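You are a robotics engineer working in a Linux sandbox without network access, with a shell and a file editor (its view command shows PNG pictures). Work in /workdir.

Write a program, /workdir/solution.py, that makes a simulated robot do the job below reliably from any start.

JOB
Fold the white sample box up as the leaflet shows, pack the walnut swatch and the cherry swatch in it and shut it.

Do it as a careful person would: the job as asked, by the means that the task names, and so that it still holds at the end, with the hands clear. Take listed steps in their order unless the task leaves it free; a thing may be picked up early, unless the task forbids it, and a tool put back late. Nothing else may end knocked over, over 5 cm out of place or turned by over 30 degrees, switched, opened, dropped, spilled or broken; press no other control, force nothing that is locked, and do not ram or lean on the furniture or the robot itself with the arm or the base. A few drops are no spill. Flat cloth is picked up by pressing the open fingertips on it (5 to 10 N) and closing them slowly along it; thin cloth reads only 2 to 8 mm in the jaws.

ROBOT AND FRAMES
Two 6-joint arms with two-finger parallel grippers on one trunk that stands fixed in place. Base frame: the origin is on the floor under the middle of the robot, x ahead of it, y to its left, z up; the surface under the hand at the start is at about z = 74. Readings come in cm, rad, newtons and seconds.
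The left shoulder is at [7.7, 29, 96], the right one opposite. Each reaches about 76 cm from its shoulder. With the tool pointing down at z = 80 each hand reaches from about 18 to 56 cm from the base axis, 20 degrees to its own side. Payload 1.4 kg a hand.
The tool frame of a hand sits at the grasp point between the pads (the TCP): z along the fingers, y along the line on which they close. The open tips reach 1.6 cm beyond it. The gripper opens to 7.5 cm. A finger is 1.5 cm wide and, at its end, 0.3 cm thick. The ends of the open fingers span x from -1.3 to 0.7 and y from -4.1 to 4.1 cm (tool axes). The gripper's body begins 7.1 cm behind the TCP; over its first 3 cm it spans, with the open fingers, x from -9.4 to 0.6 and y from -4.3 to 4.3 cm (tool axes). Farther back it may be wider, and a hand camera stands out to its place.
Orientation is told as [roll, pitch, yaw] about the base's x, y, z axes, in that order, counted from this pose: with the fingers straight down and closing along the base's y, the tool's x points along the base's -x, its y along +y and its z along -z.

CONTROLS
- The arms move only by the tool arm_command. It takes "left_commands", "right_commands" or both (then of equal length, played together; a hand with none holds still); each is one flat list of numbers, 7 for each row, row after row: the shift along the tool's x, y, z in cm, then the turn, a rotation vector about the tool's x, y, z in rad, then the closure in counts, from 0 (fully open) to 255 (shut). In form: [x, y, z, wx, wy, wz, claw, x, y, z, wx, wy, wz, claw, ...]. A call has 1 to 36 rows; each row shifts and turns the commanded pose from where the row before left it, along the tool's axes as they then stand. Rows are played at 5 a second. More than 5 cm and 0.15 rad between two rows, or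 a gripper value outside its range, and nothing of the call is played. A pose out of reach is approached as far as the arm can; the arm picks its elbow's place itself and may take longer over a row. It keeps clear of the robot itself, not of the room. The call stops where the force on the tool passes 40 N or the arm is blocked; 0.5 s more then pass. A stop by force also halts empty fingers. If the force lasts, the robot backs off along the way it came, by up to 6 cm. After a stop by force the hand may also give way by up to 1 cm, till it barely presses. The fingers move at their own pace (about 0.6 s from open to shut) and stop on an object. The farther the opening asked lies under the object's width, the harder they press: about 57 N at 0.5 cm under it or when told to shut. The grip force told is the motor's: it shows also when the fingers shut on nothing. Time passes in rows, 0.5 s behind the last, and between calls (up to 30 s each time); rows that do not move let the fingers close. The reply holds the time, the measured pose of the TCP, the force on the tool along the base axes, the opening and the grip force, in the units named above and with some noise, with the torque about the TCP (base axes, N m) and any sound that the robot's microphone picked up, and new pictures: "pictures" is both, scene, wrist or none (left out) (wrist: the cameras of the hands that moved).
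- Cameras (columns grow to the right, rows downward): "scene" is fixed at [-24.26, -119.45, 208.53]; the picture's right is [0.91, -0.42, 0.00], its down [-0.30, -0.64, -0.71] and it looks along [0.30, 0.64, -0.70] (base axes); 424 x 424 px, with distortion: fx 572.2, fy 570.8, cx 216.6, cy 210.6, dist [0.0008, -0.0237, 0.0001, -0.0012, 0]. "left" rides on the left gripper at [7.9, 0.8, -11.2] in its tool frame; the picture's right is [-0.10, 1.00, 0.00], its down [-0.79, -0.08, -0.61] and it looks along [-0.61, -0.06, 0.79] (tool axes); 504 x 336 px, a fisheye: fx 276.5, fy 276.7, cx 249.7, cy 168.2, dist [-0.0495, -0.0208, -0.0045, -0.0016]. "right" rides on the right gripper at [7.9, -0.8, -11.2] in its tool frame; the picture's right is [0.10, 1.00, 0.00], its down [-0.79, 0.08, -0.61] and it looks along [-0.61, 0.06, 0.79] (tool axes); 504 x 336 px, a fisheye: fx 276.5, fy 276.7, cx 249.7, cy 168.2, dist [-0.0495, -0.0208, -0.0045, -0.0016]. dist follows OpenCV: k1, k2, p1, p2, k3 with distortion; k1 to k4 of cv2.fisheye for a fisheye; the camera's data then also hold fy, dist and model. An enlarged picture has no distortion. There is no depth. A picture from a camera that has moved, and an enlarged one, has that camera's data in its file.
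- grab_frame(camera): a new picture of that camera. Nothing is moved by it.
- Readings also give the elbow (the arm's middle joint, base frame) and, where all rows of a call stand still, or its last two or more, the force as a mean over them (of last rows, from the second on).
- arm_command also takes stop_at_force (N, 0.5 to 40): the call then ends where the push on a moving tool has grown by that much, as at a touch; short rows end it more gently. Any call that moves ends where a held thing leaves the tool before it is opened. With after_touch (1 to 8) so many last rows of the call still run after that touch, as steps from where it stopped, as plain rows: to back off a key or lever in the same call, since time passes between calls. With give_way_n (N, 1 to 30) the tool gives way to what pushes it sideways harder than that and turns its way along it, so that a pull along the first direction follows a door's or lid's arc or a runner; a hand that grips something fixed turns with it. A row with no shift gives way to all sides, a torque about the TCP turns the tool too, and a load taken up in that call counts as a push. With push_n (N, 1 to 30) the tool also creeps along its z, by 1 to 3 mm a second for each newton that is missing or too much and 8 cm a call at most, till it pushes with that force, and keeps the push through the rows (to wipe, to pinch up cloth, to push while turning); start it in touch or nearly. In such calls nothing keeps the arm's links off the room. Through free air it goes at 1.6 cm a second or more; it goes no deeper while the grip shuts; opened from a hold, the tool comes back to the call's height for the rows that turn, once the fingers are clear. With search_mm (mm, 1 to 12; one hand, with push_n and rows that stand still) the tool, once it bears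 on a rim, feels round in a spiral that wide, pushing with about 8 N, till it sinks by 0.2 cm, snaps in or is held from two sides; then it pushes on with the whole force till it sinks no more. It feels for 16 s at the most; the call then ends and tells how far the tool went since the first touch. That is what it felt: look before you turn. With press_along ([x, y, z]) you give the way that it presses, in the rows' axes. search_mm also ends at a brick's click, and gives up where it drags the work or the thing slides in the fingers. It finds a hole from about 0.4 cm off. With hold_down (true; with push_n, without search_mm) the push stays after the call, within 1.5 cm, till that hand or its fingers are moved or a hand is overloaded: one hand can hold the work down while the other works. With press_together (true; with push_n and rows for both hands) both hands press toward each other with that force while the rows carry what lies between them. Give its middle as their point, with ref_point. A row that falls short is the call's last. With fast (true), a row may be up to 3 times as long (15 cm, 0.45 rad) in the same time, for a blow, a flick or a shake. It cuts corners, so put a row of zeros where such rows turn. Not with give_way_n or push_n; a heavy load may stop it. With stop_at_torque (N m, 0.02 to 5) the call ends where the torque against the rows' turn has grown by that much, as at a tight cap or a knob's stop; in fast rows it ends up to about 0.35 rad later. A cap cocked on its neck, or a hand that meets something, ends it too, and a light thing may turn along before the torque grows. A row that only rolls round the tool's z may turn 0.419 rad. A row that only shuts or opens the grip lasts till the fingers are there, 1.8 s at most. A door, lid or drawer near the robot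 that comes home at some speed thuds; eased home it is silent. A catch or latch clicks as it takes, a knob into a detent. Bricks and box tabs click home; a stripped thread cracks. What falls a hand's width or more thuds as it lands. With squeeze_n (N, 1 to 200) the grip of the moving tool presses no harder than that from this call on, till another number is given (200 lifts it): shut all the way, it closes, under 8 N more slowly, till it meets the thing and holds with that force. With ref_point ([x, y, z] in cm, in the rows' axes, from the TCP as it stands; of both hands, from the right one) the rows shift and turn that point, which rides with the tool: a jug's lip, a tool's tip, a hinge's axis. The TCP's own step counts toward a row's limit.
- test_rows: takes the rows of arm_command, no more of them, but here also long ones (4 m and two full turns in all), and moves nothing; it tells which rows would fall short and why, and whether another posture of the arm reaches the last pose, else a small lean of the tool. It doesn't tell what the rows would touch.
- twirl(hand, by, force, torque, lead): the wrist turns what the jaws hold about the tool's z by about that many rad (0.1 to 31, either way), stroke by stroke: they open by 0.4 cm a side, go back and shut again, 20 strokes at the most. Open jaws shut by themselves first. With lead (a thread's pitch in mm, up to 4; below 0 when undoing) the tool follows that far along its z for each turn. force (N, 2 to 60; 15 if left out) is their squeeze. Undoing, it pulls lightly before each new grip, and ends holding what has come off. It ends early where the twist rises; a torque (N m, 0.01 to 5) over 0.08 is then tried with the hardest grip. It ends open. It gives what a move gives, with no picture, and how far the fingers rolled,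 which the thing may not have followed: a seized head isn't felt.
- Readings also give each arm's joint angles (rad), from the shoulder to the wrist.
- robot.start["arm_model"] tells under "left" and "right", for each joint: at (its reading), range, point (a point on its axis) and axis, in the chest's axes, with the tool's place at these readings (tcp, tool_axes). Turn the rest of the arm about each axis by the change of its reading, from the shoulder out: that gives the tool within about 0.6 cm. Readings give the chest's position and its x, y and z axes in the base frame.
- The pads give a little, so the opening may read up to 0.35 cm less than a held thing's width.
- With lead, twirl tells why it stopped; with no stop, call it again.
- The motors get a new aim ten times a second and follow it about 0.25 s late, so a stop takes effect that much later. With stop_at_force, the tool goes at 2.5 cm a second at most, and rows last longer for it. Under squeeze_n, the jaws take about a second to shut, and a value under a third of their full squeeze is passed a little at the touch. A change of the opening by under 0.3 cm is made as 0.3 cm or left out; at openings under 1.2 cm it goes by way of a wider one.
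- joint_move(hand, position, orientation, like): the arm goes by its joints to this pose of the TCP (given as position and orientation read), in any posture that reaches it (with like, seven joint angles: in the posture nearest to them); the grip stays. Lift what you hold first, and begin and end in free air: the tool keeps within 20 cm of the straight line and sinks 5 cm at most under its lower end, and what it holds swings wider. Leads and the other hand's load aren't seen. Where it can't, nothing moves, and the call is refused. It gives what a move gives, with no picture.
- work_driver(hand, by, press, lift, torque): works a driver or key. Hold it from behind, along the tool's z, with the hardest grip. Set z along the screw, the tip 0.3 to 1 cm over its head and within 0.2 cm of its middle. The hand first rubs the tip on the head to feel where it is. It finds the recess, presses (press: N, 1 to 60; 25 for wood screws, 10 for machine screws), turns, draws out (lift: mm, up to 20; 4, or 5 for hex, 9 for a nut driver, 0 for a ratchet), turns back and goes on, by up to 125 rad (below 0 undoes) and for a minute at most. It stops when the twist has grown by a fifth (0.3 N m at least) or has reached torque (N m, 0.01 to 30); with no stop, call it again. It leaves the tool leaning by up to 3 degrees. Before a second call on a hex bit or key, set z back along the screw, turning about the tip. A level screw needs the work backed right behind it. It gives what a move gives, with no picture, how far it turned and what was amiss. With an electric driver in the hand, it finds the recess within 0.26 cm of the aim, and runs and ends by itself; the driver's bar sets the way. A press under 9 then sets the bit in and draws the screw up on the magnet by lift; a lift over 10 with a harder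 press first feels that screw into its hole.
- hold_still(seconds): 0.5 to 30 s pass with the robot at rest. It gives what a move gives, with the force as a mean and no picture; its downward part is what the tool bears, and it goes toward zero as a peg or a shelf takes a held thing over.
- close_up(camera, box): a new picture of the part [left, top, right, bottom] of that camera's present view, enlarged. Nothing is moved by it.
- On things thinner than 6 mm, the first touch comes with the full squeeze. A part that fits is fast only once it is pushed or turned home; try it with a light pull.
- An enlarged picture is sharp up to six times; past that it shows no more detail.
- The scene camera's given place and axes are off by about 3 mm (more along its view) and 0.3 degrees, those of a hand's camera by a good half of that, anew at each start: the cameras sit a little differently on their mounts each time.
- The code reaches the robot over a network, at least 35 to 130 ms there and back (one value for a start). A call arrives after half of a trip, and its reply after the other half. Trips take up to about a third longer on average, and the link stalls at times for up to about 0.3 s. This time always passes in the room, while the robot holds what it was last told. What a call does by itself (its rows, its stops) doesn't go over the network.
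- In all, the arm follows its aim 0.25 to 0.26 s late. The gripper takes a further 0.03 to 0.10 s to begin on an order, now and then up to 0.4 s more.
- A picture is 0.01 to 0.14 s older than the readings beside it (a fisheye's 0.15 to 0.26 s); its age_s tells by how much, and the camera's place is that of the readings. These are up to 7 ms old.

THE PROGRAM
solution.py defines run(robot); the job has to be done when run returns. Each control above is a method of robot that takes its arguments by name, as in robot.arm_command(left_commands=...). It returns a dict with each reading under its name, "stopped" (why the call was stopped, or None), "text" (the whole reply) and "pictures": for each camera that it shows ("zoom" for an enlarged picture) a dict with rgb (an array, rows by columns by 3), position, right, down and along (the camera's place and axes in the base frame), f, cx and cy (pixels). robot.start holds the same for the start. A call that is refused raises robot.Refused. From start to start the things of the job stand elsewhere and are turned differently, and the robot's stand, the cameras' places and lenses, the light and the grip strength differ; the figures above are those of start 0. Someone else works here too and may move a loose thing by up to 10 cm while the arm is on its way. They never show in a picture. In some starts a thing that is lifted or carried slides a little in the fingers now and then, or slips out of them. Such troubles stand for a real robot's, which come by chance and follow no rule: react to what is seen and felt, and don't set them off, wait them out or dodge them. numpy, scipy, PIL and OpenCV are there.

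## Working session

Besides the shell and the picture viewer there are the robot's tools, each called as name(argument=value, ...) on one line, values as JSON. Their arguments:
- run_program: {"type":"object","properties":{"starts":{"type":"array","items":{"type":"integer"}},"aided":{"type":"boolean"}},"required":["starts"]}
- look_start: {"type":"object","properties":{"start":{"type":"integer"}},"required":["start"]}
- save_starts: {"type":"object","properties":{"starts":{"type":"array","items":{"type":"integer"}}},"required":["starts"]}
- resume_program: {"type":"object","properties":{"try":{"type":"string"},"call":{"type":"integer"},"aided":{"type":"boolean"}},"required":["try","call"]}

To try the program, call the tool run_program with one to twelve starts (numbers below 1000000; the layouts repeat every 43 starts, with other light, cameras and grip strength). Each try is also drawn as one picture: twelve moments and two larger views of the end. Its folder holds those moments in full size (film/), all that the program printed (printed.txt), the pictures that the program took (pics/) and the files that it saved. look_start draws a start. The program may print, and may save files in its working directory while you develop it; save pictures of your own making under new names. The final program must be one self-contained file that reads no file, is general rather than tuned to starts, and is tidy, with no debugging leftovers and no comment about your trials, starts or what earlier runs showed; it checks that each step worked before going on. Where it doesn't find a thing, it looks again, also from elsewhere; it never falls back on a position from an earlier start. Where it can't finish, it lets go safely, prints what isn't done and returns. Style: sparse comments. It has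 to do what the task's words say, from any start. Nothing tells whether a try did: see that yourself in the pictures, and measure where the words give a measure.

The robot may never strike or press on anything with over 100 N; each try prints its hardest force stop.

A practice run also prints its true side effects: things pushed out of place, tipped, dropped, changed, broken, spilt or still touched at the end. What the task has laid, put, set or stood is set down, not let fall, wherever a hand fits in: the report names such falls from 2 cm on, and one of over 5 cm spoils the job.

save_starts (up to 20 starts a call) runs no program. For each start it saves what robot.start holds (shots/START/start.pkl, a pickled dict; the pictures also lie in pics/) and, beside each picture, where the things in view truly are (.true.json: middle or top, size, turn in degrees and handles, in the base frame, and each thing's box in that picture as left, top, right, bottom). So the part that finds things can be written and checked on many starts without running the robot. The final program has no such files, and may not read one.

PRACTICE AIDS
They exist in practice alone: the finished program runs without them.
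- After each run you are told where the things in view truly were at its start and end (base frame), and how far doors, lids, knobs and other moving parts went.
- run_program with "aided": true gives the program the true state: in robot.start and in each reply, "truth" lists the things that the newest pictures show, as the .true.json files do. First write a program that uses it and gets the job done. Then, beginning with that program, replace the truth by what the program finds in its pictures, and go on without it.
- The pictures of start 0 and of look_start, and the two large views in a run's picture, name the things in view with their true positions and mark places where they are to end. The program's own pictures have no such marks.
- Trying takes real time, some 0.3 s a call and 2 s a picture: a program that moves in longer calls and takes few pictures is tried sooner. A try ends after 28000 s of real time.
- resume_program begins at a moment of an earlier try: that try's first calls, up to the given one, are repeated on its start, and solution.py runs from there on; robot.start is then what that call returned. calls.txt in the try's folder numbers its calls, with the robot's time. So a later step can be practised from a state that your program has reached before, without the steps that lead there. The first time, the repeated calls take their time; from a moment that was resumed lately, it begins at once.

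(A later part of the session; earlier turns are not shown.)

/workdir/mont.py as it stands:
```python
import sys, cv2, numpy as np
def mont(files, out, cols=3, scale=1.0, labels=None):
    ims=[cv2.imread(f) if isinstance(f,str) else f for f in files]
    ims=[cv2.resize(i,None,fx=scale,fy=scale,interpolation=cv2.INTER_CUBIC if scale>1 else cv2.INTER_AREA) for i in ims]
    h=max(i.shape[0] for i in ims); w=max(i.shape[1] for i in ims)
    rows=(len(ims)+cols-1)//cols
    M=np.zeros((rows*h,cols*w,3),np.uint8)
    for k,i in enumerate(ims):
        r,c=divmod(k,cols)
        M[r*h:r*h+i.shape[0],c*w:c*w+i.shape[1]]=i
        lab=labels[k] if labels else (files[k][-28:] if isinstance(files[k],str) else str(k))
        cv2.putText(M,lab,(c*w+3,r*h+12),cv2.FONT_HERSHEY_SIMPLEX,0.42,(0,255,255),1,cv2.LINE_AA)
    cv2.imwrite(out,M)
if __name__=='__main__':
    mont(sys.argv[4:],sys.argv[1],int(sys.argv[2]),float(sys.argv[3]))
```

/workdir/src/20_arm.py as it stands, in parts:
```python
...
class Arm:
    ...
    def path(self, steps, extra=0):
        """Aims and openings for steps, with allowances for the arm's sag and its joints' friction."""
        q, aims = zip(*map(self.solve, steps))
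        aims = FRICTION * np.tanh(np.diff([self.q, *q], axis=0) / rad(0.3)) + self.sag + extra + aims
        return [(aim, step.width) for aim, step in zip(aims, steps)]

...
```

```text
truly, at the end (base frame, cm): white sample box middle [43.5, -7.8, 74.1], turned 14.0 degrees; walnut swatch middle [46.8, -6.2, 75.1], turned 106.0 degrees; white sample box inside top [43.4, -7.6, 74.3], turned 14.0 degrees; cherry swatch middle [39.2, -8.1, 75.1], turned 106.0 degrees; leaflet middle [58.2, 34.6, 87.3], turned -78.0 degrees; white sample box left front ear middle [38.9, -17.0, 76.5], turned to 89.6 degrees (shut 90.0, open 0.0); white sample box wall top middle [45.4, -15.4, 78.8], turned to 93.8 degrees (shut 90.0, open 0.0); white sample box front wall middle [45.5, -15.7, 76.5], turned to 89.4 degrees (shut 90.0, open 0.0); white sample box inner wall middle [45.4, -15.0, 76.5], turned to 85.4 degrees (shut 90.0, open 0.0); white sample box left side middle [34.1, -10.2, 76.5], turned to 89.8 degrees (shut 90.0, open 0.0); white sample box lid flap middle [45.2, -14.6, 76.4], turned to 84.9 degrees (shut 90.0, open 0.0); white sample box left lid wing middle [34.4, -9.6, 76.7], turned to 89.3 degrees (shut 90.0, open 0.0); white sample box right front ear middle [52.0, -13.7, 76.5], turned to 89.6 degrees (shut 90.0, open 0.0); white sample box lid middle [43.3, -7.1, 78.6], turned to 94.7 degrees (shut 90.0, open 0.0); white sample box left back ear middle [34.7, -1.9, 76.5], turned to 89.4 degrees (shut 90.0, open 0.0); white sample box back wall middle [41.4, 0.2, 76.5], turned to 87.4 degrees (shut 90.0, open 0.0)
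truly, parts that move: white sample box right side turns from 90 (shut) to 0 (open) degrees: 0 at the start, 0 to 161.1 on the way, 89.7 at the end; white sample box right front ear turns from 90 (shut) to 0 (open) degrees: -0 at the start, -78.5 to 172 on the way, 89.6 at the end; white sample box front wall turns from 90 (shut) to 0 (open) degrees: -0 at the start, -0.3 to 91.5 on the way, 89.4 at the end; white sample box wall top turns from 90 (shut) to 0 (open) degrees: -0 at the start, -0.5 to 98.1 on the way, 93.8 at the end; white sample box right back ear turns from 90 (shut) to 0 (open) degrees: 0 at the start, -78.5 to 172 on the way, 89.4 at the end; white sample box inner wall turns from 90 (shut) to 0 (open) degrees: -0 at the start, -0 to 109.3 on the way, 85.4 at the end; white sample box back wall turns from 90 (shut) to 0 (open) degrees: -0 at the start, -1.6 to 90.5 on the way, 87.4 at the end; white sample box left front ear turns from 90 (shut) to 0 (open) degrees: -0 at the start, -44.1 to 172 on the way, 89.6 at the end

start 144: the program ran to its end; ended at 1221 s after 787 calls; force stops 1, the hardest at 40 N; side effects: none; picture: runs/086_start144/film.png
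truly, at the start (base frame, cm): white sample box middle [48.0, 11.9, 74.1], turned -7.0 degrees; walnut swatch middle [45.1, -23.4, 74.8], turned -33.0 degrees; white sample box inside top [48.1, 12.1, 74.3], turned -7.0 degrees; cherry swatch middle [59.5, -16.1, 74.8], turned -135.0 degrees; white sample box left side middle [36.1, 13.4, 74.1], turned to 0.0 degrees (shut 90.0, open 0.0); white sample box left back ear middle [37.4, 23.8, 74.1], turned to 0.0 degrees (shut 90.0, open 0.0); white sample box left front ear middle [34.8, 2.8, 74.1], turned to -0.0 degrees (shut 90.0, open 0.0); white sample box back wall middle [49.4, 22.4, 74.1], turned to -0.0 degrees (shut 90.0, open 0.0); white sample box left lid wing middle [39.7, 34.0, 74.1], turned to 0.0 degrees (shut 90.0, open 0.0); white sample box front wall middle [46.7, 1.5, 74.1], turned to -0.0 degrees (shut 90.0, open 0.0); white sample box wall top middle [46.4, -1.2, 74.1], turned to -0.0 degrees (shut 90.0, open 0.0); white sample box lid middle [50.6, 32.3, 74.1], turned to 0.0 degrees (shut 90.0, open 0.0); white sample box inner wall middle [46.1, -3.8, 74.1], turned to 0.0 degrees (shut 90.0, open 0.0); white sample box right side middle [60.0, 10.4, 74.1], turned to 0.0 degrees (shut 90.0, open 0.0); white sample box right back ear middle [61.2, 20.8, 74.1], turned to 0.0 degrees (shut 90.0, open 0.0); white sample box right front ear middle [58.6, -0.2, 74.1], turned to -0.0 degrees (shut 90.0, open 0.0)
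truly, at the end (base frame, cm): white sample box middle [49.8, -1.8, 74.1], turned 18.0 degrees; walnut swatch middle [45.4, -1.9, 75.1], turned 107.0 degrees; white sample box inside top [49.7, -1.6, 74.3], turned 18.0 degrees; cherry swatch middle [53.4, 0.6, 75.1], turned 109.0 degrees; white sample box left front ear middle [45.7, -11.3, 76.5], turned to 89.6 degrees (shut 90.0, open 0.0); white sample box left side middle [40.6, -4.7, 76.5], turned to 89.7 degrees (shut 90.0, open 0.0); white sample box wall top middle [52.2, -9.2, 78.9], turned to 85.6 degrees (shut 90.0, open 0.0); white sample box left lid wing middle [40.9, -4.1, 76.7], turned to 89.6 degrees (shut 90.0, open 0.0); white sample box front wall middle [52.3, -9.5, 76.5], turned to 89.4 degrees (shut 90.0, open 0.0); white sample box inner wall middle [52.0, -8.9, 76.6], turned to 93.5 degrees (shut 90.0, open 0.0); white sample box lid flap middle [51.9, -8.4, 76.3], turned to 84.8 degrees (shut 90.0, open 0.0); white sample box left back ear middle [40.7, 3.6, 76.5], turned to 89.4 degrees (shut 90.0, open 0.0); white sample box back wall middle [47.2, 6.1, 76.5], turned to 87.5 degrees (shut 90.0, open 0.0)
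truly, parts that move: white sample box left side turns from 90 (shut) to 0 (open) degrees: 0 at the start, 0 to 157 on the way, 89.7 at the end; white sample box left back ear turns from 90 (shut) to 0 (open) degrees: 0 at the start, -57.6 to 172 on the way, 89.4 at the end; white sample box left front ear turns from 90 (shut) to 0 (open) degrees: -0 at the start, -65.7 to 172 on the way, 89.6 at the end; white sample box back wall turns from 90 (shut) to 0 (open) degrees: -0 at the start, -1.3 to 90.5 on the way, 87.5 at the end; white sample box left lid wing turns from 90 (shut) to 0 (open) degrees: 0 at the start, 0 to 172 on the way, 89.6 at the end; white sample box front wall turns from 90 (shut) to 0 (open) degrees: -0 at the start, -0.3 to 90.9 on the way, 89.4 at the end; white sample box wall top turns from 90 (shut) to 0 (open) degrees: -0 at the start, -0 to 97.6 on the way, 85.6 at the end; white sample box lid turns from 90 (shut) to 0 (open) degrees: 0 at the start, -1.6 to 94.9 on the way, 94.9 at the end

start 145: the program ran to its end; ended at 1294 s after 727 calls; force stops 2, the hardest at 40 N; side effects: none; picture: runs/086_start145/film.png
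truly, at the start (base frame, cm): white sample box middle [37.8, 3.7, 74.1], turned -4.0 degrees; walnut swatch middle [24.0, -32.3, 74.8], turned -159.0 degrees; white sample box inside top [37.8, 3.8, 74.3], turned -4.0 degrees; cherry swatch middle [40.2, -25.6, 74.8], turned 27.0 degrees; white sample box left side middle [25.8, 4.4, 74.1], turned to 0.0 degrees (shut 90.0, open 0.0); white sample box left front ear middle [25.1, -6.3, 74.1], turned to -0.0 degrees (shut 90.0, open 0.0); white sample box left back ear middle [26.5, 14.9, 74.1], turned to 0.0 degrees (shut 90.0, open 0.0); white sample box front wall middle [37.1, -6.8, 74.1], turned to -0.0 degrees (shut 90.0, open 0.0); white sample box back wall middle [38.4, 14.2, 74.1], turned to -0.0 degrees (shut 90.0, open 0.0); white sample box wall top middle [37.0, -9.5, 74.1], turned to -0.0 degrees (shut 90.0, open 0.0); white sample box inner wall middle [36.8, -12.2, 74.1], turned to 0.0 degrees (shut 90.0, open 0.0); white sample box left lid wing middle [28.1, 25.2, 74.1], turned to 0.0 degrees (shut 90.0, open 0.0); white sample box right side middle [49.8, 2.9, 74.1], turned to 0.0 degrees (shut 90.0, open 0.0); white sample box lid middle [39.1, 24.2, 74.1], turned to 0.0 degrees (shut 90.0, open 0.0); white sample box right front ear middle [49.1, -7.8, 74.1], turned to -0.0 degrees (shut 90.0, open 0.0); white sample box right back ear middle [50.4, 13.4, 74.1], turned to 0.0 degrees (shut 90.0, open 0.0)
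truly, at the end (base frame, cm): white sample box middle [40.2, -15.2, 74.1], turned 6.0 degrees; walnut swatch middle [36.1, -14.7, 75.1], turned -85.0 degrees; white sample box inside top [40.2, -15.0, 74.3], turned 6.0 degrees; cherry swatch middle [43.1, -14.8, 75.1], turned -82.0 degrees; white sample box left front ear middle [34.3, -23.7, 76.5], turned to 89.6 degrees (shut 90.0, open 0.0); white sample box wall top middle [41.0, -23.0, 78.8], turned to 91.1 degrees (shut 90.0, open 0.0); white sample box front wall middle [41.0, -23.3, 76.5], turned to 89.4 degrees (shut 90.0, open 0.0); white sample box inner wall middle [40.9, -22.6, 76.5], turned to 88.0 degrees (shut 90.0, open 0.0); white sample box lid flap middle [40.9, -22.2, 76.3], turned to 84.7 degrees (shut 90.0, open 0.0); white sample box left side middle [30.6, -16.2, 76.5], turned to 89.7 degrees (shut 90.0, open 0.0); white sample box left lid wing middle [31.0, -15.6, 76.7], turned to 88.9 degrees (shut 90.0, open 0.0); white sample box right front ear middle [47.7, -22.3, 76.5], turned to 89.6 degrees (shut 90.0, open 0.0); white sample box lid middle [40.1, -14.5, 78.5], turned to 95.0 degrees (shut 90.0, open 0.0); white sample box left back ear middle [32.4, -8.1, 76.5], turned to 89.4 degrees (shut 90.0, open 0.0); white sample box right lid wing middle [49.2, -13.8, 76.7], turned to 92.8 degrees (shut 90.0, open 0.0); white sample box right side middle [49.8, -14.2, 76.5], turned to 89.7 degrees (shut 90.0, open 0.0)
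truly, parts that move: white sample box left side turns from 90 (shut) to 0 (open) degrees: 0 at the start, 0 to 157.3 on the way, 89.7 at the end; white sample box left front ear turns from 90 (shut) to 0 (open) degrees: -0 at the start, -67 to 172 on the way, 89.6 at the end; white sample box left back ear turns from 90 (shut) to 0 (open) degrees: 0 at the start, -58.2 to 172 on the way, 89.4 at the end; white sample box front wall turns from 90 (shut) to 0 (open) degrees: -0 at the start, -0.4 to 90.8 on the way, 89.4 at the end; white sample box back wall turns from 90 (shut) to 0 (open) degrees: -0 at the start, -1.2 to 90.5 on the way, 87.5 at the end; white sample box wall top turns from 90 (shut) to 0 (open) degrees: -0 at the start, -0.7 to 98.1 on the way, 91.1 at the end; white sample box inner wall turns from 90 (shut) to 0 (open) degrees: 0 at the start, 0 to 109.7 on the way, 88 at the end; white sample box left lid wing turns from 90 (shut) to 0 (open) degrees: 0 at the start, 0 to 172 on the way, 88.9 at the end

start 146: the program ran to its end; ended at 1411 s after 918 calls; force stops 0; side effects: none; picture: runs/086_start146/film.png
truly, at the start (base frame, cm): white sample box middle [36.6, 11.7, 74.1], turned -7.0 degrees; walnut swatch middle [25.5, -19.9, 74.8], turned 129.0 degrees; white sample box inside top [36.7, 11.9, 74.3], turned -7.0 degrees; cherry swatch middle [40.2, -22.7, 74.8], turned -127.0 degrees; white sample box back wall middle [37.9, 22.2, 74.1], turned to -0.0 degrees (shut 90.0, open 0.0); white sample box left back ear middle [26.0, 23.5, 74.1], turned to 0.0 degrees (shut 90.0, open 0.0); white sample box left side middle [24.7, 13.1, 74.1], turned to 0.0 degrees (shut 90.0, open 0.0); white sample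 box right back ear middle [49.8, 20.7, 74.1], turned to 0.0 degrees (shut 90.0, open 0.0); white sample box right side middle [48.6, 10.3, 74.1], turned to 0.0 degrees (shut 90.0, open 0.0); white sample box lid middle [39.0, 32.1, 74.1], turned to 0.0 degrees (shut 90.0, open 0.0); white sample box front wall middle [35.4, 1.3, 74.1], turned to -0.0 degrees (shut 90.0, open 0.0); white sample box inner wall middle [34.8, -4.0, 74.1], turned to 0.0 degrees (shut 90.0, open 0.0); white sample box wall top middle [35.1, -1.4, 74.1], turned to -0.0 degrees (shut 90.0, open 0.0); white sample box left lid wing middle [28.1, 33.7, 74.1], turned to 0.0 degrees (shut 90.0, open 0.0); white sample box left front ear middle [23.5, 2.4, 74.1], turned to -0.0 degrees (shut 90.0, open 0.0); white sample box right lid wing middle [50.0, 31.1, 74.1], turned to 0.0 degrees (shut 90.0, open 0.0)
truly, at the end (base frame, cm): white sample box middle [37.2, 13.7, 74.1], turned 2.0 degrees; walnut swatch middle [49.3, -36.8, 74.8], turned 180.0 degrees; white sample box inside top [37.2, 13.8, 74.3], turned 2.0 degrees; cherry swatch middle [36.0, -36.9, 74.8], turned -178.0 degrees; white sample box lid flap middle [36.2, 43.7, 74.2], turned to 0.3 degrees (shut 90.0, open 0.0); white sample box left lid wing middle [25.5, 34.1, 74.2], turned to 0.2 degrees (shut 90.0, open 0.0); white sample box lid middle [36.5, 34.2, 74.2], turned to -0.4 degrees (shut 90.0, open 0.0); white sample box left back ear middle [29.9, 21.4, 76.5], turned to 86.5 degrees (shut 90.0, open 0.0); white sample box back wall middle [36.8, 24.2, 74.2], turned to 0.3 degrees (shut 90.0, open 0.0); white sample box right lid wing middle [47.5, 34.9, 74.2], turned to 0.1 degrees (shut 90.0, open 0.0); white sample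 box right back ear middle [44.0, 21.8, 76.6], turned to 89.6 degrees (shut 90.0, open 0.0); white sample box left side middle [27.6, 13.3, 76.5], turned to 89.7 degrees (shut 90.0, open 0.0); white sample box right side middle [46.9, 14.0, 76.5], turned to 87.8 degrees (shut 90.0, open 0.0); white sample box left front ear middle [30.8, 5.5, 76.5], turned to 88.3 degrees (shut 90.0, open 0.0); leaflet middle [65.5, 24.8, 87.3], turned -93.0 degrees; white sample box right front ear middle [44.3, 6.0, 76.6], turned to 88.3 degrees (shut 90.0, open 0.0)
truly, parts that move: white sample box back wall turns from 90 (shut) to 0 (open) degrees: -0 at the start, -1.5 to 1.7 on the way, 0.3 at the end; white sample box left back ear turns from 90 (shut) to 0 (open) degrees: 0 at the start, -53 to 172 on the way, 86.5 at the end; white sample box left side turns from 90 (shut) to 0 (open) degrees: 0 at the start, 0 to 153 on the way, 89.7 at the end; white sample box right back ear turns from 90 (shut) to 0 (open) degrees: 0 at the start, -78.9 to 172 on the way, 89.6 at the end; white sample box right side turns from 90 (shut) to 0 (open) degrees: 0 at the start, 0 to 161.4 on the way, 87.8 at the end; white sample box lid turns from 90 (shut) to 0 (open) degrees: 0 at the start, -0.5 to 0.4 on the way, -0.4 at the end; white sample box front wall turns from 90 (shut) to 0 (open) degrees: -0 at the start, -0.2 to 91.5 on the way, 13.9 at the end; white sample box inner wall turns from 90 (shut) to 0 (open) degrees: 0 at the start, -1.8 to 109.8 on the way, 16.4 at the end
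Not done from folding the box on: the front wall would not stay folded.

start 147: the program ran to its end; ended at 1193 s after 726 calls; force stops 0; side effects: none; picture: runs/086_start147/film.png
truly, at the start (base frame, cm): white sample box middle [31.9, 13.8, 74.1], turned 14.0 degrees; walnut swatch middle [25.3, -18.1, 74.8], turned 115.0 degrees; white sample box inside top [31.8, 13.9, 74.3], turned 14.0 degrees; cherry swatch middle [42.0, -12.3, 74.8], turned 100.0 degrees; white sample box front wall middle [34.5, 3.6, 74.1], turned to -0.0 degrees (shut 90.0, open 0.0); white sample box wall top middle [35.1, 1.0, 74.1], turned to -0.0 degrees (shut 90.0, open 0.0); white sample box left side middle [20.2, 10.8, 74.1], turned to 0.0 degrees (shut 90.0, open 0.0); white sample box inner wall middle [35.8, -1.6, 74.1], turned to 0.0 degrees (shut 90.0, open 0.0); white sample box left front ear middle [22.9, 0.4, 74.1], turned to -0.0 degrees (shut 90.0, open 0.0); white sample box right side middle [43.5, 16.7, 74.1], turned to 0.0 degrees (shut 90.0, open 0.0); white sample box back wall middle [29.3, 24.0, 74.1], turned to -0.0 degrees (shut 90.0, open 0.0); white sample box right front ear middle [46.1, 6.3, 74.1], turned to -0.0 degrees (shut 90.0, open 0.0); white sample box left back ear middle [17.6, 21.0, 74.1], turned to 0.0 degrees (shut 90.0, open 0.0); white sample box right back ear middle [40.9, 26.9, 74.1], turned to 0.0 degrees (shut 90.0, open 0.0); white sample box lid middle [26.8, 33.7, 74.1], turned to 0.0 degrees (shut 90.0, open 0.0); white sample box left lid wing middle [16.0, 31.2, 74.1], turned to 0.0 degrees (shut 90.0, open 0.0)
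truly, at the end (base frame, cm): white sample box middle [43.6, -7.2, 74.1], turned 16.0 degrees; walnut swatch middle [47.0, -6.2, 75.1], turned 106.0 degrees; white sample box inside top [43.5, -7.1, 74.3], turned 16.0 degrees; cherry swatch middle [39.4, -7.6, 75.1], turned -72.0 degrees; white sample box left front ear middle [39.2, -16.6, 76.5], turned to 89.6 degrees (shut 90.0, open 0.0); white sample box wall top middle [45.7, -14.8, 78.8], turned to 93.3 degrees (shut 90.0, open 0.0); white sample box front wall middle [45.8, -15.1, 76.5], turned to 89.4 degrees (shut 90.0, open 0.0); leaflet middle [63.2, 29.8, 87.3], turned -89.0 degrees; white sample box inner wall middle [45.6, -14.4, 76.5], turned to 85.8 degrees (shut 90.0, open 0.0); white sample box left side middle [34.3, -9.8, 76.5], turned to 89.8 degrees (shut 90.0, open 0.0); white sample box lid flap middle [45.5, -14.0, 76.3], turned to 84.7 degrees (shut 90.0, open 0.0); white sample box left lid wing middle [34.6, -9.3, 76.7], turned to 91.1 degrees (shut 90.0, open 0.0); white sample box right front ear middle [52.2, -12.9, 76.5], turned to 89.6 degrees (shut 90.0, open 0.0); white sample box lid middle [43.4, -6.5, 78.5], turned to 94.9 degrees (shut 90.0, open 0.0); white sample box left back ear middle [34.7, -1.6, 76.5], turned to 89.4 degrees (shut 90.0, open 0.0); white sample box back wall middle [41.4, 0.7, 76.5], turned to 87.4 degrees (shut 90.0, open 0.0)
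truly, parts that move: white sample box front wall turns from 90 (shut) to 0 (open) degrees: -0 at the start, -0.3 to 90.8 on the way, 89.4 at the end; white sample box wall top turns from 90 (shut) to 0 (open) degrees: -0 at the start, -0.4 to 97.5 on the way, 93.3 at the end; white sample box left side turns from 90 (shut) to 0 (open) degrees: 0 at the start, 0 to 161.3 on the way, 89.8 at the end; white sample box inner wall turns from 90 (shut) to 0 (open) degrees: 0 at the start, 0 to 109.2 on the way, 85.8 at the end; white sample box left front ear turns from 90 (shut) to 0 (open) degrees: -0 at the start, -78.9 to 172 on the way, 89.6 at the end; white sample box right side turns from 90 (shut) to 0 (open) degrees: 0 at the start, 0 to 154.7 on the way, 89.9 at the end; white sample box back wall turns from 90 (shut) to 0 (open) degrees: -0 at the start, -1.6 to 90.5 on the way, 87.4 at the end; white sample box right front ear turns from 90 (shut) to 0 (open) degrees: -0 at the start, -59 to 172 on the way, 89.6 at the end

start 148: the program ran to its end; ended at 1386 s after 868 calls; force stops 0; side effects: none; picture: runs/086_start148/film.png
truly, at the start (base frame, cm): white sample box middle [29.9, 6.6, 74.1], turned -17.0 degrees; walnut swatch middle [27.5, -27.6, 74.8], turned -122.0 degrees; white sample box inside top [30.0, 6.8, 74.3], turned -17.0 degrees; cherry swatch middle [41.2, -18.2, 74.8], turned -37.0 degrees; white sample box back wall middle [33.0, 16.7, 74.1], turned to -0.0 degrees (shut 90.0, open 0.0); white sample box right side middle [41.4, 3.1, 74.1], turned to 0.0 degrees (shut 90.0, open 0.0); white sample box right back ear middle [44.5, 13.1, 74.1], turned to 0.0 degrees (shut 90.0, open 0.0); white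 sample box left side middle [18.4, 10.2, 74.1], turned to 0.0 degrees (shut 90.0, open 0.0); white sample box left back ear middle [21.6, 20.2, 74.1], turned to 0.0 degrees (shut 90.0, open 0.0); white sample box front wall middle [26.8, -3.4, 74.1], turned to -0.0 degrees (shut 90.0, open 0.0); white sample box lid middle [36.0, 26.2, 74.1], turned to 0.0 degrees (shut 90.0, open 0.0); white sample box wall top middle [26.0, -6.0, 74.1], turned to -0.0 degrees (shut 90.0, open 0.0); white sample box right front ear middle [38.2, -7.2, 74.1], turned to -0.0 degrees (shut 90.0, open 0.0); white sample box inner wall middle [25.2, -8.5, 74.1], turned to 0.0 degrees (shut 90.0, open 0.0); white sample box right lid wing middle [46.6, 23.3, 74.1], turned to 0.0 degrees (shut 90.0, open 0.0); white sample box left front ear middle [15.3, -0.1, 74.1], turned to -0.0 degrees (shut 90.0, open 0.0)
truly, at the end (base frame, cm): white sample box middle [43.7, -6.8, 74.1], turned 16.0 degrees; walnut swatch middle [46.8, -4.9, 75.1], turned -74.0 degrees; white sample box inside top [43.7, -6.6, 74.3], turned 16.0 degrees; cherry swatch middle [39.5, -7.9, 75.1], turned -73.0 degrees; white sample box left front ear middle [39.4, -16.2, 76.5], turned to 89.6 degrees (shut 90.0, open 0.0); white sample box wall top middle [45.9, -14.3, 78.9], turned to 89.3 degrees (shut 90.0, open 0.0); white sample box front wall middle [46.0, -14.7, 76.5], turned to 89.4 degrees (shut 90.0, open 0.0); white sample box inner wall middle [45.8, -14.0, 76.6], turned to 90.0 degrees (shut 90.0, open 0.0); white sample box left side middle [34.5, -9.4, 76.5], turned to 89.8 degrees (shut 90.0, open 0.0); white sample box lid flap middle [45.7, -13.5, 76.3], turned to 84.5 degrees (shut 90.0, open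 0.0); white sample box left lid wing middle [34.8, -8.8, 76.7], turned to 91.8 degrees (shut 90.0, open 0.0); white sample box right front ear middle [52.4, -12.5, 76.5], turned to 89.6 degrees (shut 90.0, open 0.0); white sample box lid middle [43.6, -6.1, 78.5], turned to 95.0 degrees (shut 90.0, open 0.0); white sample box left back ear middle [34.9, -1.2, 76.5], turned to 89.4 degrees (shut 90.0, open 0.0); leaflet middle [65.4, 16.3, 87.3], turned -87.0 degrees; white sample box back wall middle [41.5, 1.2, 76.5], turned to 87.5 degrees (shut 90.0, open 0.0)
truly, parts that move: white sample box back wall turns from 90 (shut) to 0 (open) degrees: -0 at the start, -1.6 to 90.5 on the way, 87.5 at the end; white sample box right side turns from 90 (shut) to 0 (open) degrees: 0 at the start, 0 to 161.1 on the way, 89.8 at the end; white sample box right back ear turns from 90 (shut) to 0 (open) degrees: 0 at the start, -78.8 to 172 on the way, 89.4 at the end; white sample box left side turns from 90 (shut) to 0 (open) degrees: 0 at the start, 0 to 155.2 on the way, 89.8 at the end; white sample box left back ear turns from 90 (shut) to 0 (open) degrees: 0 at the start, -60.4 to 172 on the way, 89.4 at the end; white sample box front wall turns from 90 (shut) to 0 (open) degrees: -0 at the start, -0.3 to 91.1 on the way, 89.4 at the end; white sample box lid turns from 90 (shut) to 0 (open) degrees: 0 at the start, -1 to 95 on the way, 95 at the end; white sample box wall top turns from 90 (shut) to 0 (open) degrees: -0 at the start, -0.7 to 97.4 on the way, 89.3 at the end

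start 149: the program ran to its end; ended at 1335 s after 792 calls; force stops 0; side effects: none; picture: runs/086_start149/film.png
truly, at the start (base frame, cm): white sample box middle [38.3, 18.9, 74.1], turned -5.0 degrees; walnut swatch middle [44.1, -10.6, 74.8], turned -78.0 degrees; white sample box inside top [38.3, 19.1, 74.3], turned -5.0 degrees; cherry swatch middle [66.3, -7.0, 74.8], turned -146.0 degrees; white sample box left side middle [26.3, 19.9, 74.1], turned to 0.0 degrees (shut 90.0, open 0.0); white sample box left back ear middle [27.2, 30.3, 74.1], turned to 0.0 degrees (shut 90.0, open 0.0); white sample box back wall middle [39.2, 29.4, 74.1], turned to -0.0 degrees (shut 90.0, open 0.0); white sample box left front ear middle [25.5, 9.2, 74.1], turned to -0.0 degrees (shut 90.0, open 0.0); white sample box front wall middle [37.5, 8.4, 74.1], turned to -0.0 degrees (shut 90.0, open 0.0); white sample box left lid wing middle [29.0, 40.6, 74.1], turned to 0.0 degrees (shut 90.0, open 0.0); white sample box lid middle [40.0, 39.4, 74.1], turned to 0.0 degrees (shut 90.0, open 0.0); white sample box wall top middle [37.2, 5.7, 74.1], turned to -0.0 degrees (shut 90.0, open 0.0); white sample box right side middle [50.3, 17.9, 74.1], turned to 0.0 degrees (shut 90.0, open 0.0); white sample box right back ear middle [51.1, 28.4, 74.1], turned to 0.0 degrees (shut 90.0, open 0.0); white sample box inner wall middle [37.0, 3.1, 74.1], turned to 0.0 degrees (shut 90.0, open 0.0); white sample box right front ear middle [49.4, 7.2, 74.1], turned to -0.0 degrees (shut 90.0, open 0.0)
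truly, at the end (base frame, cm): white sample box middle [42.5, -10.0, 74.1], turned 6.0 degrees; walnut swatch middle [46.1, -8.5, 75.1], turned 96.0 degrees; white sample box inside top [42.5, -9.9, 74.3], turned 6.0 degrees; white sample box left front ear middle [36.6, -18.5, 76.5], turned to 89.6 degrees (shut 90.0, open 0.0); white sample box wall top middle [43.3, -17.8, 78.8], turned to 93.7 degrees (shut 90.0, open 0.0); white sample box front wall middle [43.3, -18.2, 76.5], turned to 89.4 degrees (shut 90.0, open 0.0); white sample box inner wall middle [43.3, -17.5, 76.5], turned to 85.6 degrees (shut 90.0, open 0.0); white sample box lid flap middle [43.2, -17.0, 76.3], turned to 84.4 degrees (shut 90.0, open 0.0); white sample box left side middle [32.9, -11.0, 76.5], turned to 90.0 degrees (shut 90.0, open 0.0); white sample box left lid wing middle [33.3, -10.5, 76.7], turned to 89.8 degrees (shut 90.0, open 0.0); white sample box right front ear middle [50.0, -17.2, 76.5], turned to 89.6 degrees (shut 90.0, open 0.0); white sample box lid middle [42.5, -9.3, 78.5], turned to 95.0 degrees (shut 90.0, open 0.0); white sample box left back ear middle [34.8, -2.9, 76.5], turned to 89.4 degrees (shut 90.0, open 0.0); white sample box right lid wing middle [51.5, -8.7, 76.7], turned to 93.4 degrees (shut 90.0, open 0.0); white sample box right side middle [52.2, -9.1, 76.5], turned to 89.8 degrees (shut 90.0, open 0.0); white sample box back wall middle [41.7, -1.8, 76.5], turned to 87.5 degrees (shut 90.0, open 0.0)
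truly, parts that move: white sample box left side turns from 90 (shut) to 0 (open) degrees: 0 at the start, 0 to 157.3 on the way, 90 at the end; white sample box left back ear turns from 90 (shut) to 0 (open) degrees: 0 at the start, -57.7 to 172 on the way, 89.4 at the end; white sample box back wall turns from 90 (shut) to 0 (open) degrees: -0 at the start, -1.8 to 90.5 on the way, 87.5 at the end; white sample box left front ear turns from 90 (shut) to 0 (open) degrees: -0 at the start, -67 to 172 on the way, 89.6 at the end; white sample box front wall turns from 90 (shut) to 0 (open) degrees: -0 at the start, -0.2 to 91.1 on the way, 89.4 at the end; white sample box left lid wing turns from 90 (shut) to 0 (open) degrees: 0 at the start, 0 to 172 on the way, 89.8 at the end; white sample box lid turns from 90 (shut) to 0 (open) degrees: 0 at the start, -1.2 to 95 on the way, 95 at the end; white sample box wall top turns from 90 (shut) to 0 (open) degrees: -0 at the start, -0.5 to 98.1 on the way, 93.7 at the end
```

```bash
cd /workdir; ls runs/086_start141 runs/086_start146; ls runs/086_start141/pics | wc -l; head -5 runs/086_start141/calls.txt | cut -c1-300; ls runs/086_start141/pics | grep png | tr '\n' ' '
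```

```text
runs/086_start141:
calls.txt
film
film.png
pics
printed.txt
solution.py

runs/086_start146:
calls.txt
film
film.png
pics
printed.txt
solution.py
286
1 2.2 s arm_command
2 2.3 s close_up
3 4.7 s arm_command
4 4.8 s close_up
5 9.4 s arm_command
000_left.png 000_right.png 000_scene.png 002_zoom.png 004_zoom.png 008_zoom.png 012_zoom.png 016_zoom.png 034_zoom.png 037_zoom.png 054_zoom.png 056_zoom.png 061_zoom.png 067_zoom.png 072_zoom.png 077_zoom.png 082_zoom.png 095_zoom.png 096_zoom.png 099_zoom.png 109_zoom.png 110_zoom.png 114_zoom.png 119_zoom.png 147_zoom.png 148_zoom.png 151_zoom.png 155_zoom.png 164_zoom.png 166_zoom.png 170_zoom.png 176_zoom.png 180_zoom.png 191_zoom.png 192_zoom.png 194_zoom.png 199_zoom.png 236_zoom.png 237_zoom.png 240_zoom.png 241_zoom.png 243_zoom.png 247_zoom.png 266_zoom.png 267_zoom.png 270_zoom.png 274_zoom.png 293_zoom.png 294_zoom.png 297_zoom.png 302_zoom.png 323_zoom.png 324_zoom.png 326_zoom.png 333_zoom.png 335_zoom.png 340_zoom.png 357_zoom.png 358_zoom.png 361_zoom.png 362_zoom.png 364_zoom.png 365_zoom.png 367_zoom.png 368_zoom.png 370_zoom.png 371_zoom.png 373_zoom.png 378_zoom.png 388_zoom.png 390_zoom.png 394_zoom.png 399_zoom.png 402_zoom.png 406_zoom.png 429_zoom.png 430_zoom.png 432_zoom.png 436_zoom.png 457_zoom.png 458_zoom.png 460_zoom.png 461_zoom.png 463_zoom.png 467_zoom.png 496_zoom.png 497_zoom.png 501_zoom.png 502_zoom.png 504_zoom.png 508_zoom.png 526_zoom.png 527_zoom.png 529_zoom.png 533_zoom.png 566_zoom.png 567_zoom.png 570_zoom.png 571_zoom.png 573_zoom.png 577_zoom.png 591_zoom.png 592_zoom.png 594_zoom.png 598_zoom.png 626_zoom.png 627_zoom.png 629_zoom.png 630_zoom.png 632_zoom.png 636_zoom.png 654_zoom.png 655_zoom.png 657_zoom.png 661_zoom.png 683_zoom.png 684_zoom.png 688_zoom.png 689_zoom.png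 691_zoom.png 695_zoom.png 727_zoom.png 728_zoom.png 731_zoom.png 732_zoom.png 734_zoom.png 738_zoom.png 753_zoom.png 754_zoom.png 756_zoom.png 760_zoom.png 788_zoom.png 789_zoom.png 792_zoom.png 793_zoom.png 795_zoom.png 800_zoom.png 821_zoom.png 822_zoom.png 824_zoom.png 828_zoom.png 847_zoom.png 848_zoom.png 
```

View /workdir/runs/086_start146/film.png

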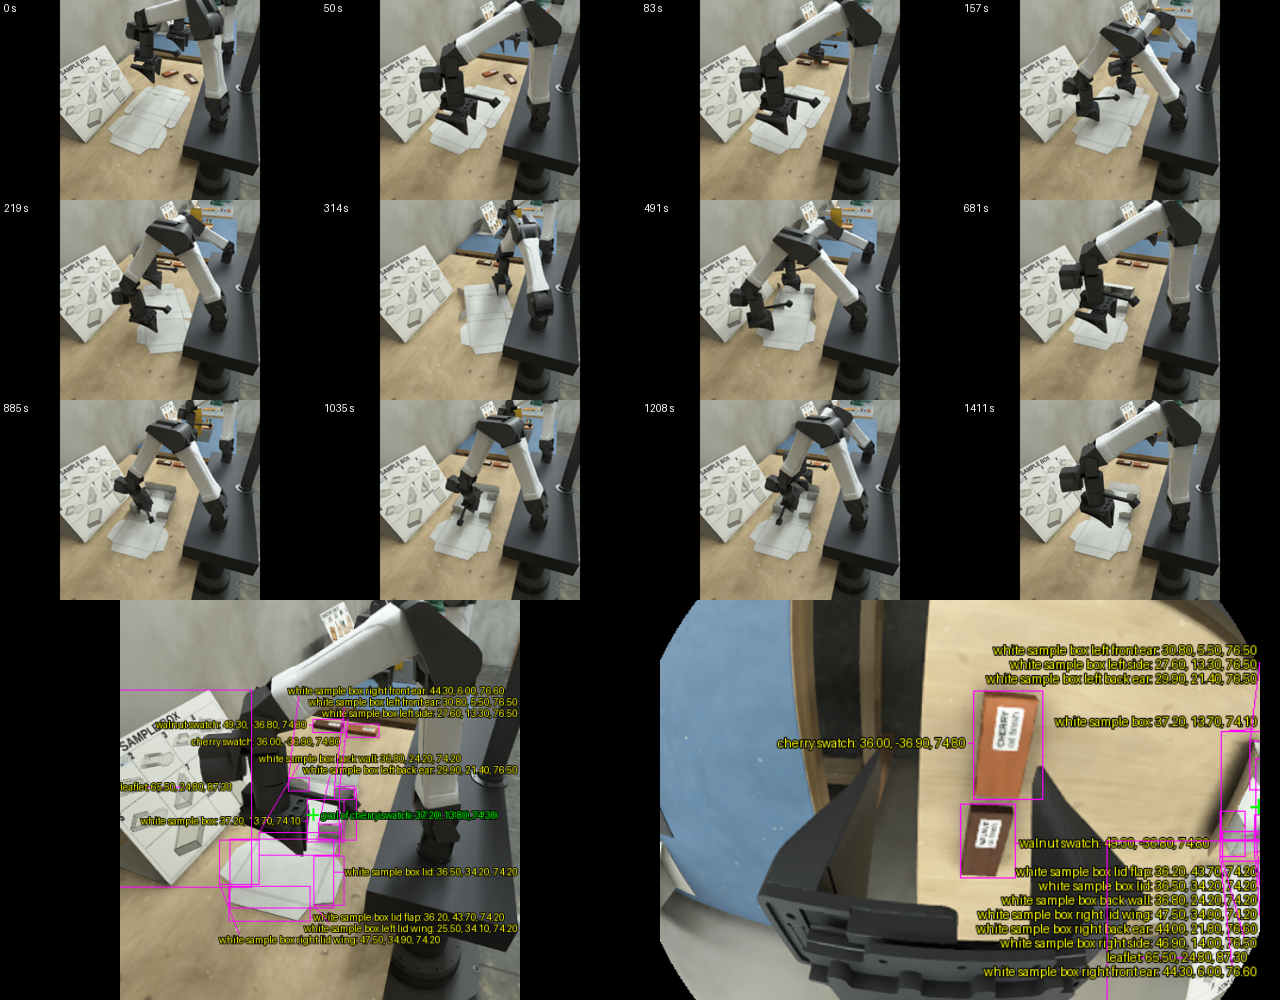

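```bash
cd /workdir && for s in 141 146; do echo $s; python3 - $s <<'EOF'
import sys,glob,os
s=sys.argv[1]; ns=sorted(int(os.path.basename(p)[:3]) for p in glob.glob(f'runs/086_start{s}/pics/*_zoom.png'))
T={}
for l in open(f'runs/086_start{s}/calls.txt'):
    w=l.split(); T[int(w[0])]=(w[1],w[3:])
print([(n,T.get(n,('',))[0]) for n in ns if n+1 in ns])
print([ (k,v) for k,v in T.items() if v[1] not in (['arm_command'],['close_up'])])
EOF
done; cat dev/mont.py; ls runs/086_start141/pics | grep -v png | head -3
```

```text
141
[(95, '168.4'), (109, '181.4'), (147, '260.2'), (191, '325.8'), (236, '406.9'), (240, '410.4'), (266, '452.0'), (293, '488.8'), (323, '534.1'), (357, '591.6'), (361, '598.0'), (364, '600.7'), (367, '603.4'), (370, '606.2'), (429, '693.1'), (457, '743.7'), (460, '749.6'), (496, '795.1'), (501, '800.7'), (526, '846.3'), (566, '899.5'), (570, '907.6'), (591, '939.8'), (626, '987.5'), (629, '994.6'), (654, '1032.1'), (683, '1083.7'), (688, '1088.7'), (727, '1139.8'), (731, '1150.4'), (753, '1186.2'), (788, '1230.8'), (792, '1235.5'), (821, ''), (847, '')]
[(74, ('122.2', ['joint_move'])), (76, ('126.7', ['joint_move'])), (198, ('337.5', ['joint_move'])), (201, ('347.2', ['joint_move'])), (446, ('721.8', ['joint_move'])), (448, ('724.7', ['joint_move'])), (510, ('816.1', ['joint_move'])), (513, ('820.2', ['joint_move'])), (571, ('908.4', ['joint_move'])), (573, ('910.8', ['joint_move'])), (624, ('984.2', ['joint_move'])), (627, ('988.3', ['joint_move'])), (669, ('1057.1', ['joint_move'])), (671, ('1061.4', ['joint_move'])), (729, ('1145.7', ['joint_move'])), (731, ('1150.4', ['joint_move']))]
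146
[(84, '165.4'), (176, '293.2'), (208, '354.6'), (219, '364.1'), (224, '369.9'), (261, '432.7'), (290, '475.9'), (316, '505.4'), (383, '600.4'), (409, '633.6'), (412, '637.8'), (415, '643.0'), (418, '645.1'), (421, '648.3'), (424, '651.0'), (451, '699.2'), (479, '736.0'), (484, '744.0'), (503, '784.0'), (538, '831.7'), (542, '836.0'), (568, '881.2'), (603, '941.5'), (606, '945.5'), (643, '993.9'), (648, '999.9'), (672, '1040.9'), (675, '1043.2'), (702, '1081.2'), (705, '1083.4'), (739, '1137.5'), (742, '1140.2'), (768, '1180.0'), (771, '1188.3'), (790, '1213.7'), (823, '1260.3'), (827, '1269.5'), (849, '1303.4'), (882, '1350.4'), (887, '1359.7'), (909, '1393.4'), (943, ''), (947, ''), (971, '')]
[(20, ('44.4', ['joint_move'])), (23, ('48.2', ['joint_move'])), (552, ('852.5', ['joint_move'])), (554, ('854.8', ['joint_move']))]
import cv2, glob, numpy as np, sys
run, out, w, cols = sys.argv[1], sys.argv[2], int(sys.argv[3]), int(sys.argv[4])
ims=[]
for n in sys.argv[5:]:
    im=cv2.imread('runs/%s/pics/%s_zoom.png'%(run,n)); im=cv2.resize(im,(w,w)); cv2.putText(im,n,(5,20),0,0.7,(0,0,255),2); ims.append(im)
while len(ims)%cols: ims.append(ims[0]*0)
cv2.imwrite(out,np.vstack([np.hstack(ims[i:i+cols]) for i in range(0,len(ims),cols)]))
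000_left.json
000_right.json
000_scene.json
```

```bash
cd /workdir && python3 - 086_start141 view/a.png 400 4 402 406 429 436 457 460 467 496 501 526 566 570 < dev/mont.py; python3 - 086_start146 view/b.png 400 4 424 451 479 484 503 538 542 568 603 606 643 648 < dev/mont.py; ls runs/086_start146/pics | grep png | tr '\n' ' ' | sed 's/_zoom.png//g'
```

```text
000_left.png 000_right.png 000_scene.png 002 004 008 012 016 031 033 049 051 067 071 084 085 088 092 101 104 108 115 117 122 127 129 134 139 142 146 151 154 158 164 167 176 177 180 184 208 209 211 219 220 224 225 227 231 261 262 264 269 290 291 293 297 316 317 320 324 331 333 337 344 346 350 355 357 362 383 384 386 391 409 410 412 413 415 416 418 419 421 422 424 425 427 432 451 452 454 459 479 480 484 485 487 491 503 504 506 511 538 539 542 543 545 550 568 569 571 575 603 604 606 607 610 615 617 624 643 644 648 649 651 655 672 673 675 676 678 685 702 703 705 706 709 714 716 722 739 740 742 743 745 750 768 769 771 772 774 778 790 791 793 797 823 824 827 828 830 835 849 850 852 857 882 883 887 888 890 896 909 910 912 916 943 944 947 948 950 956 971 972 
```

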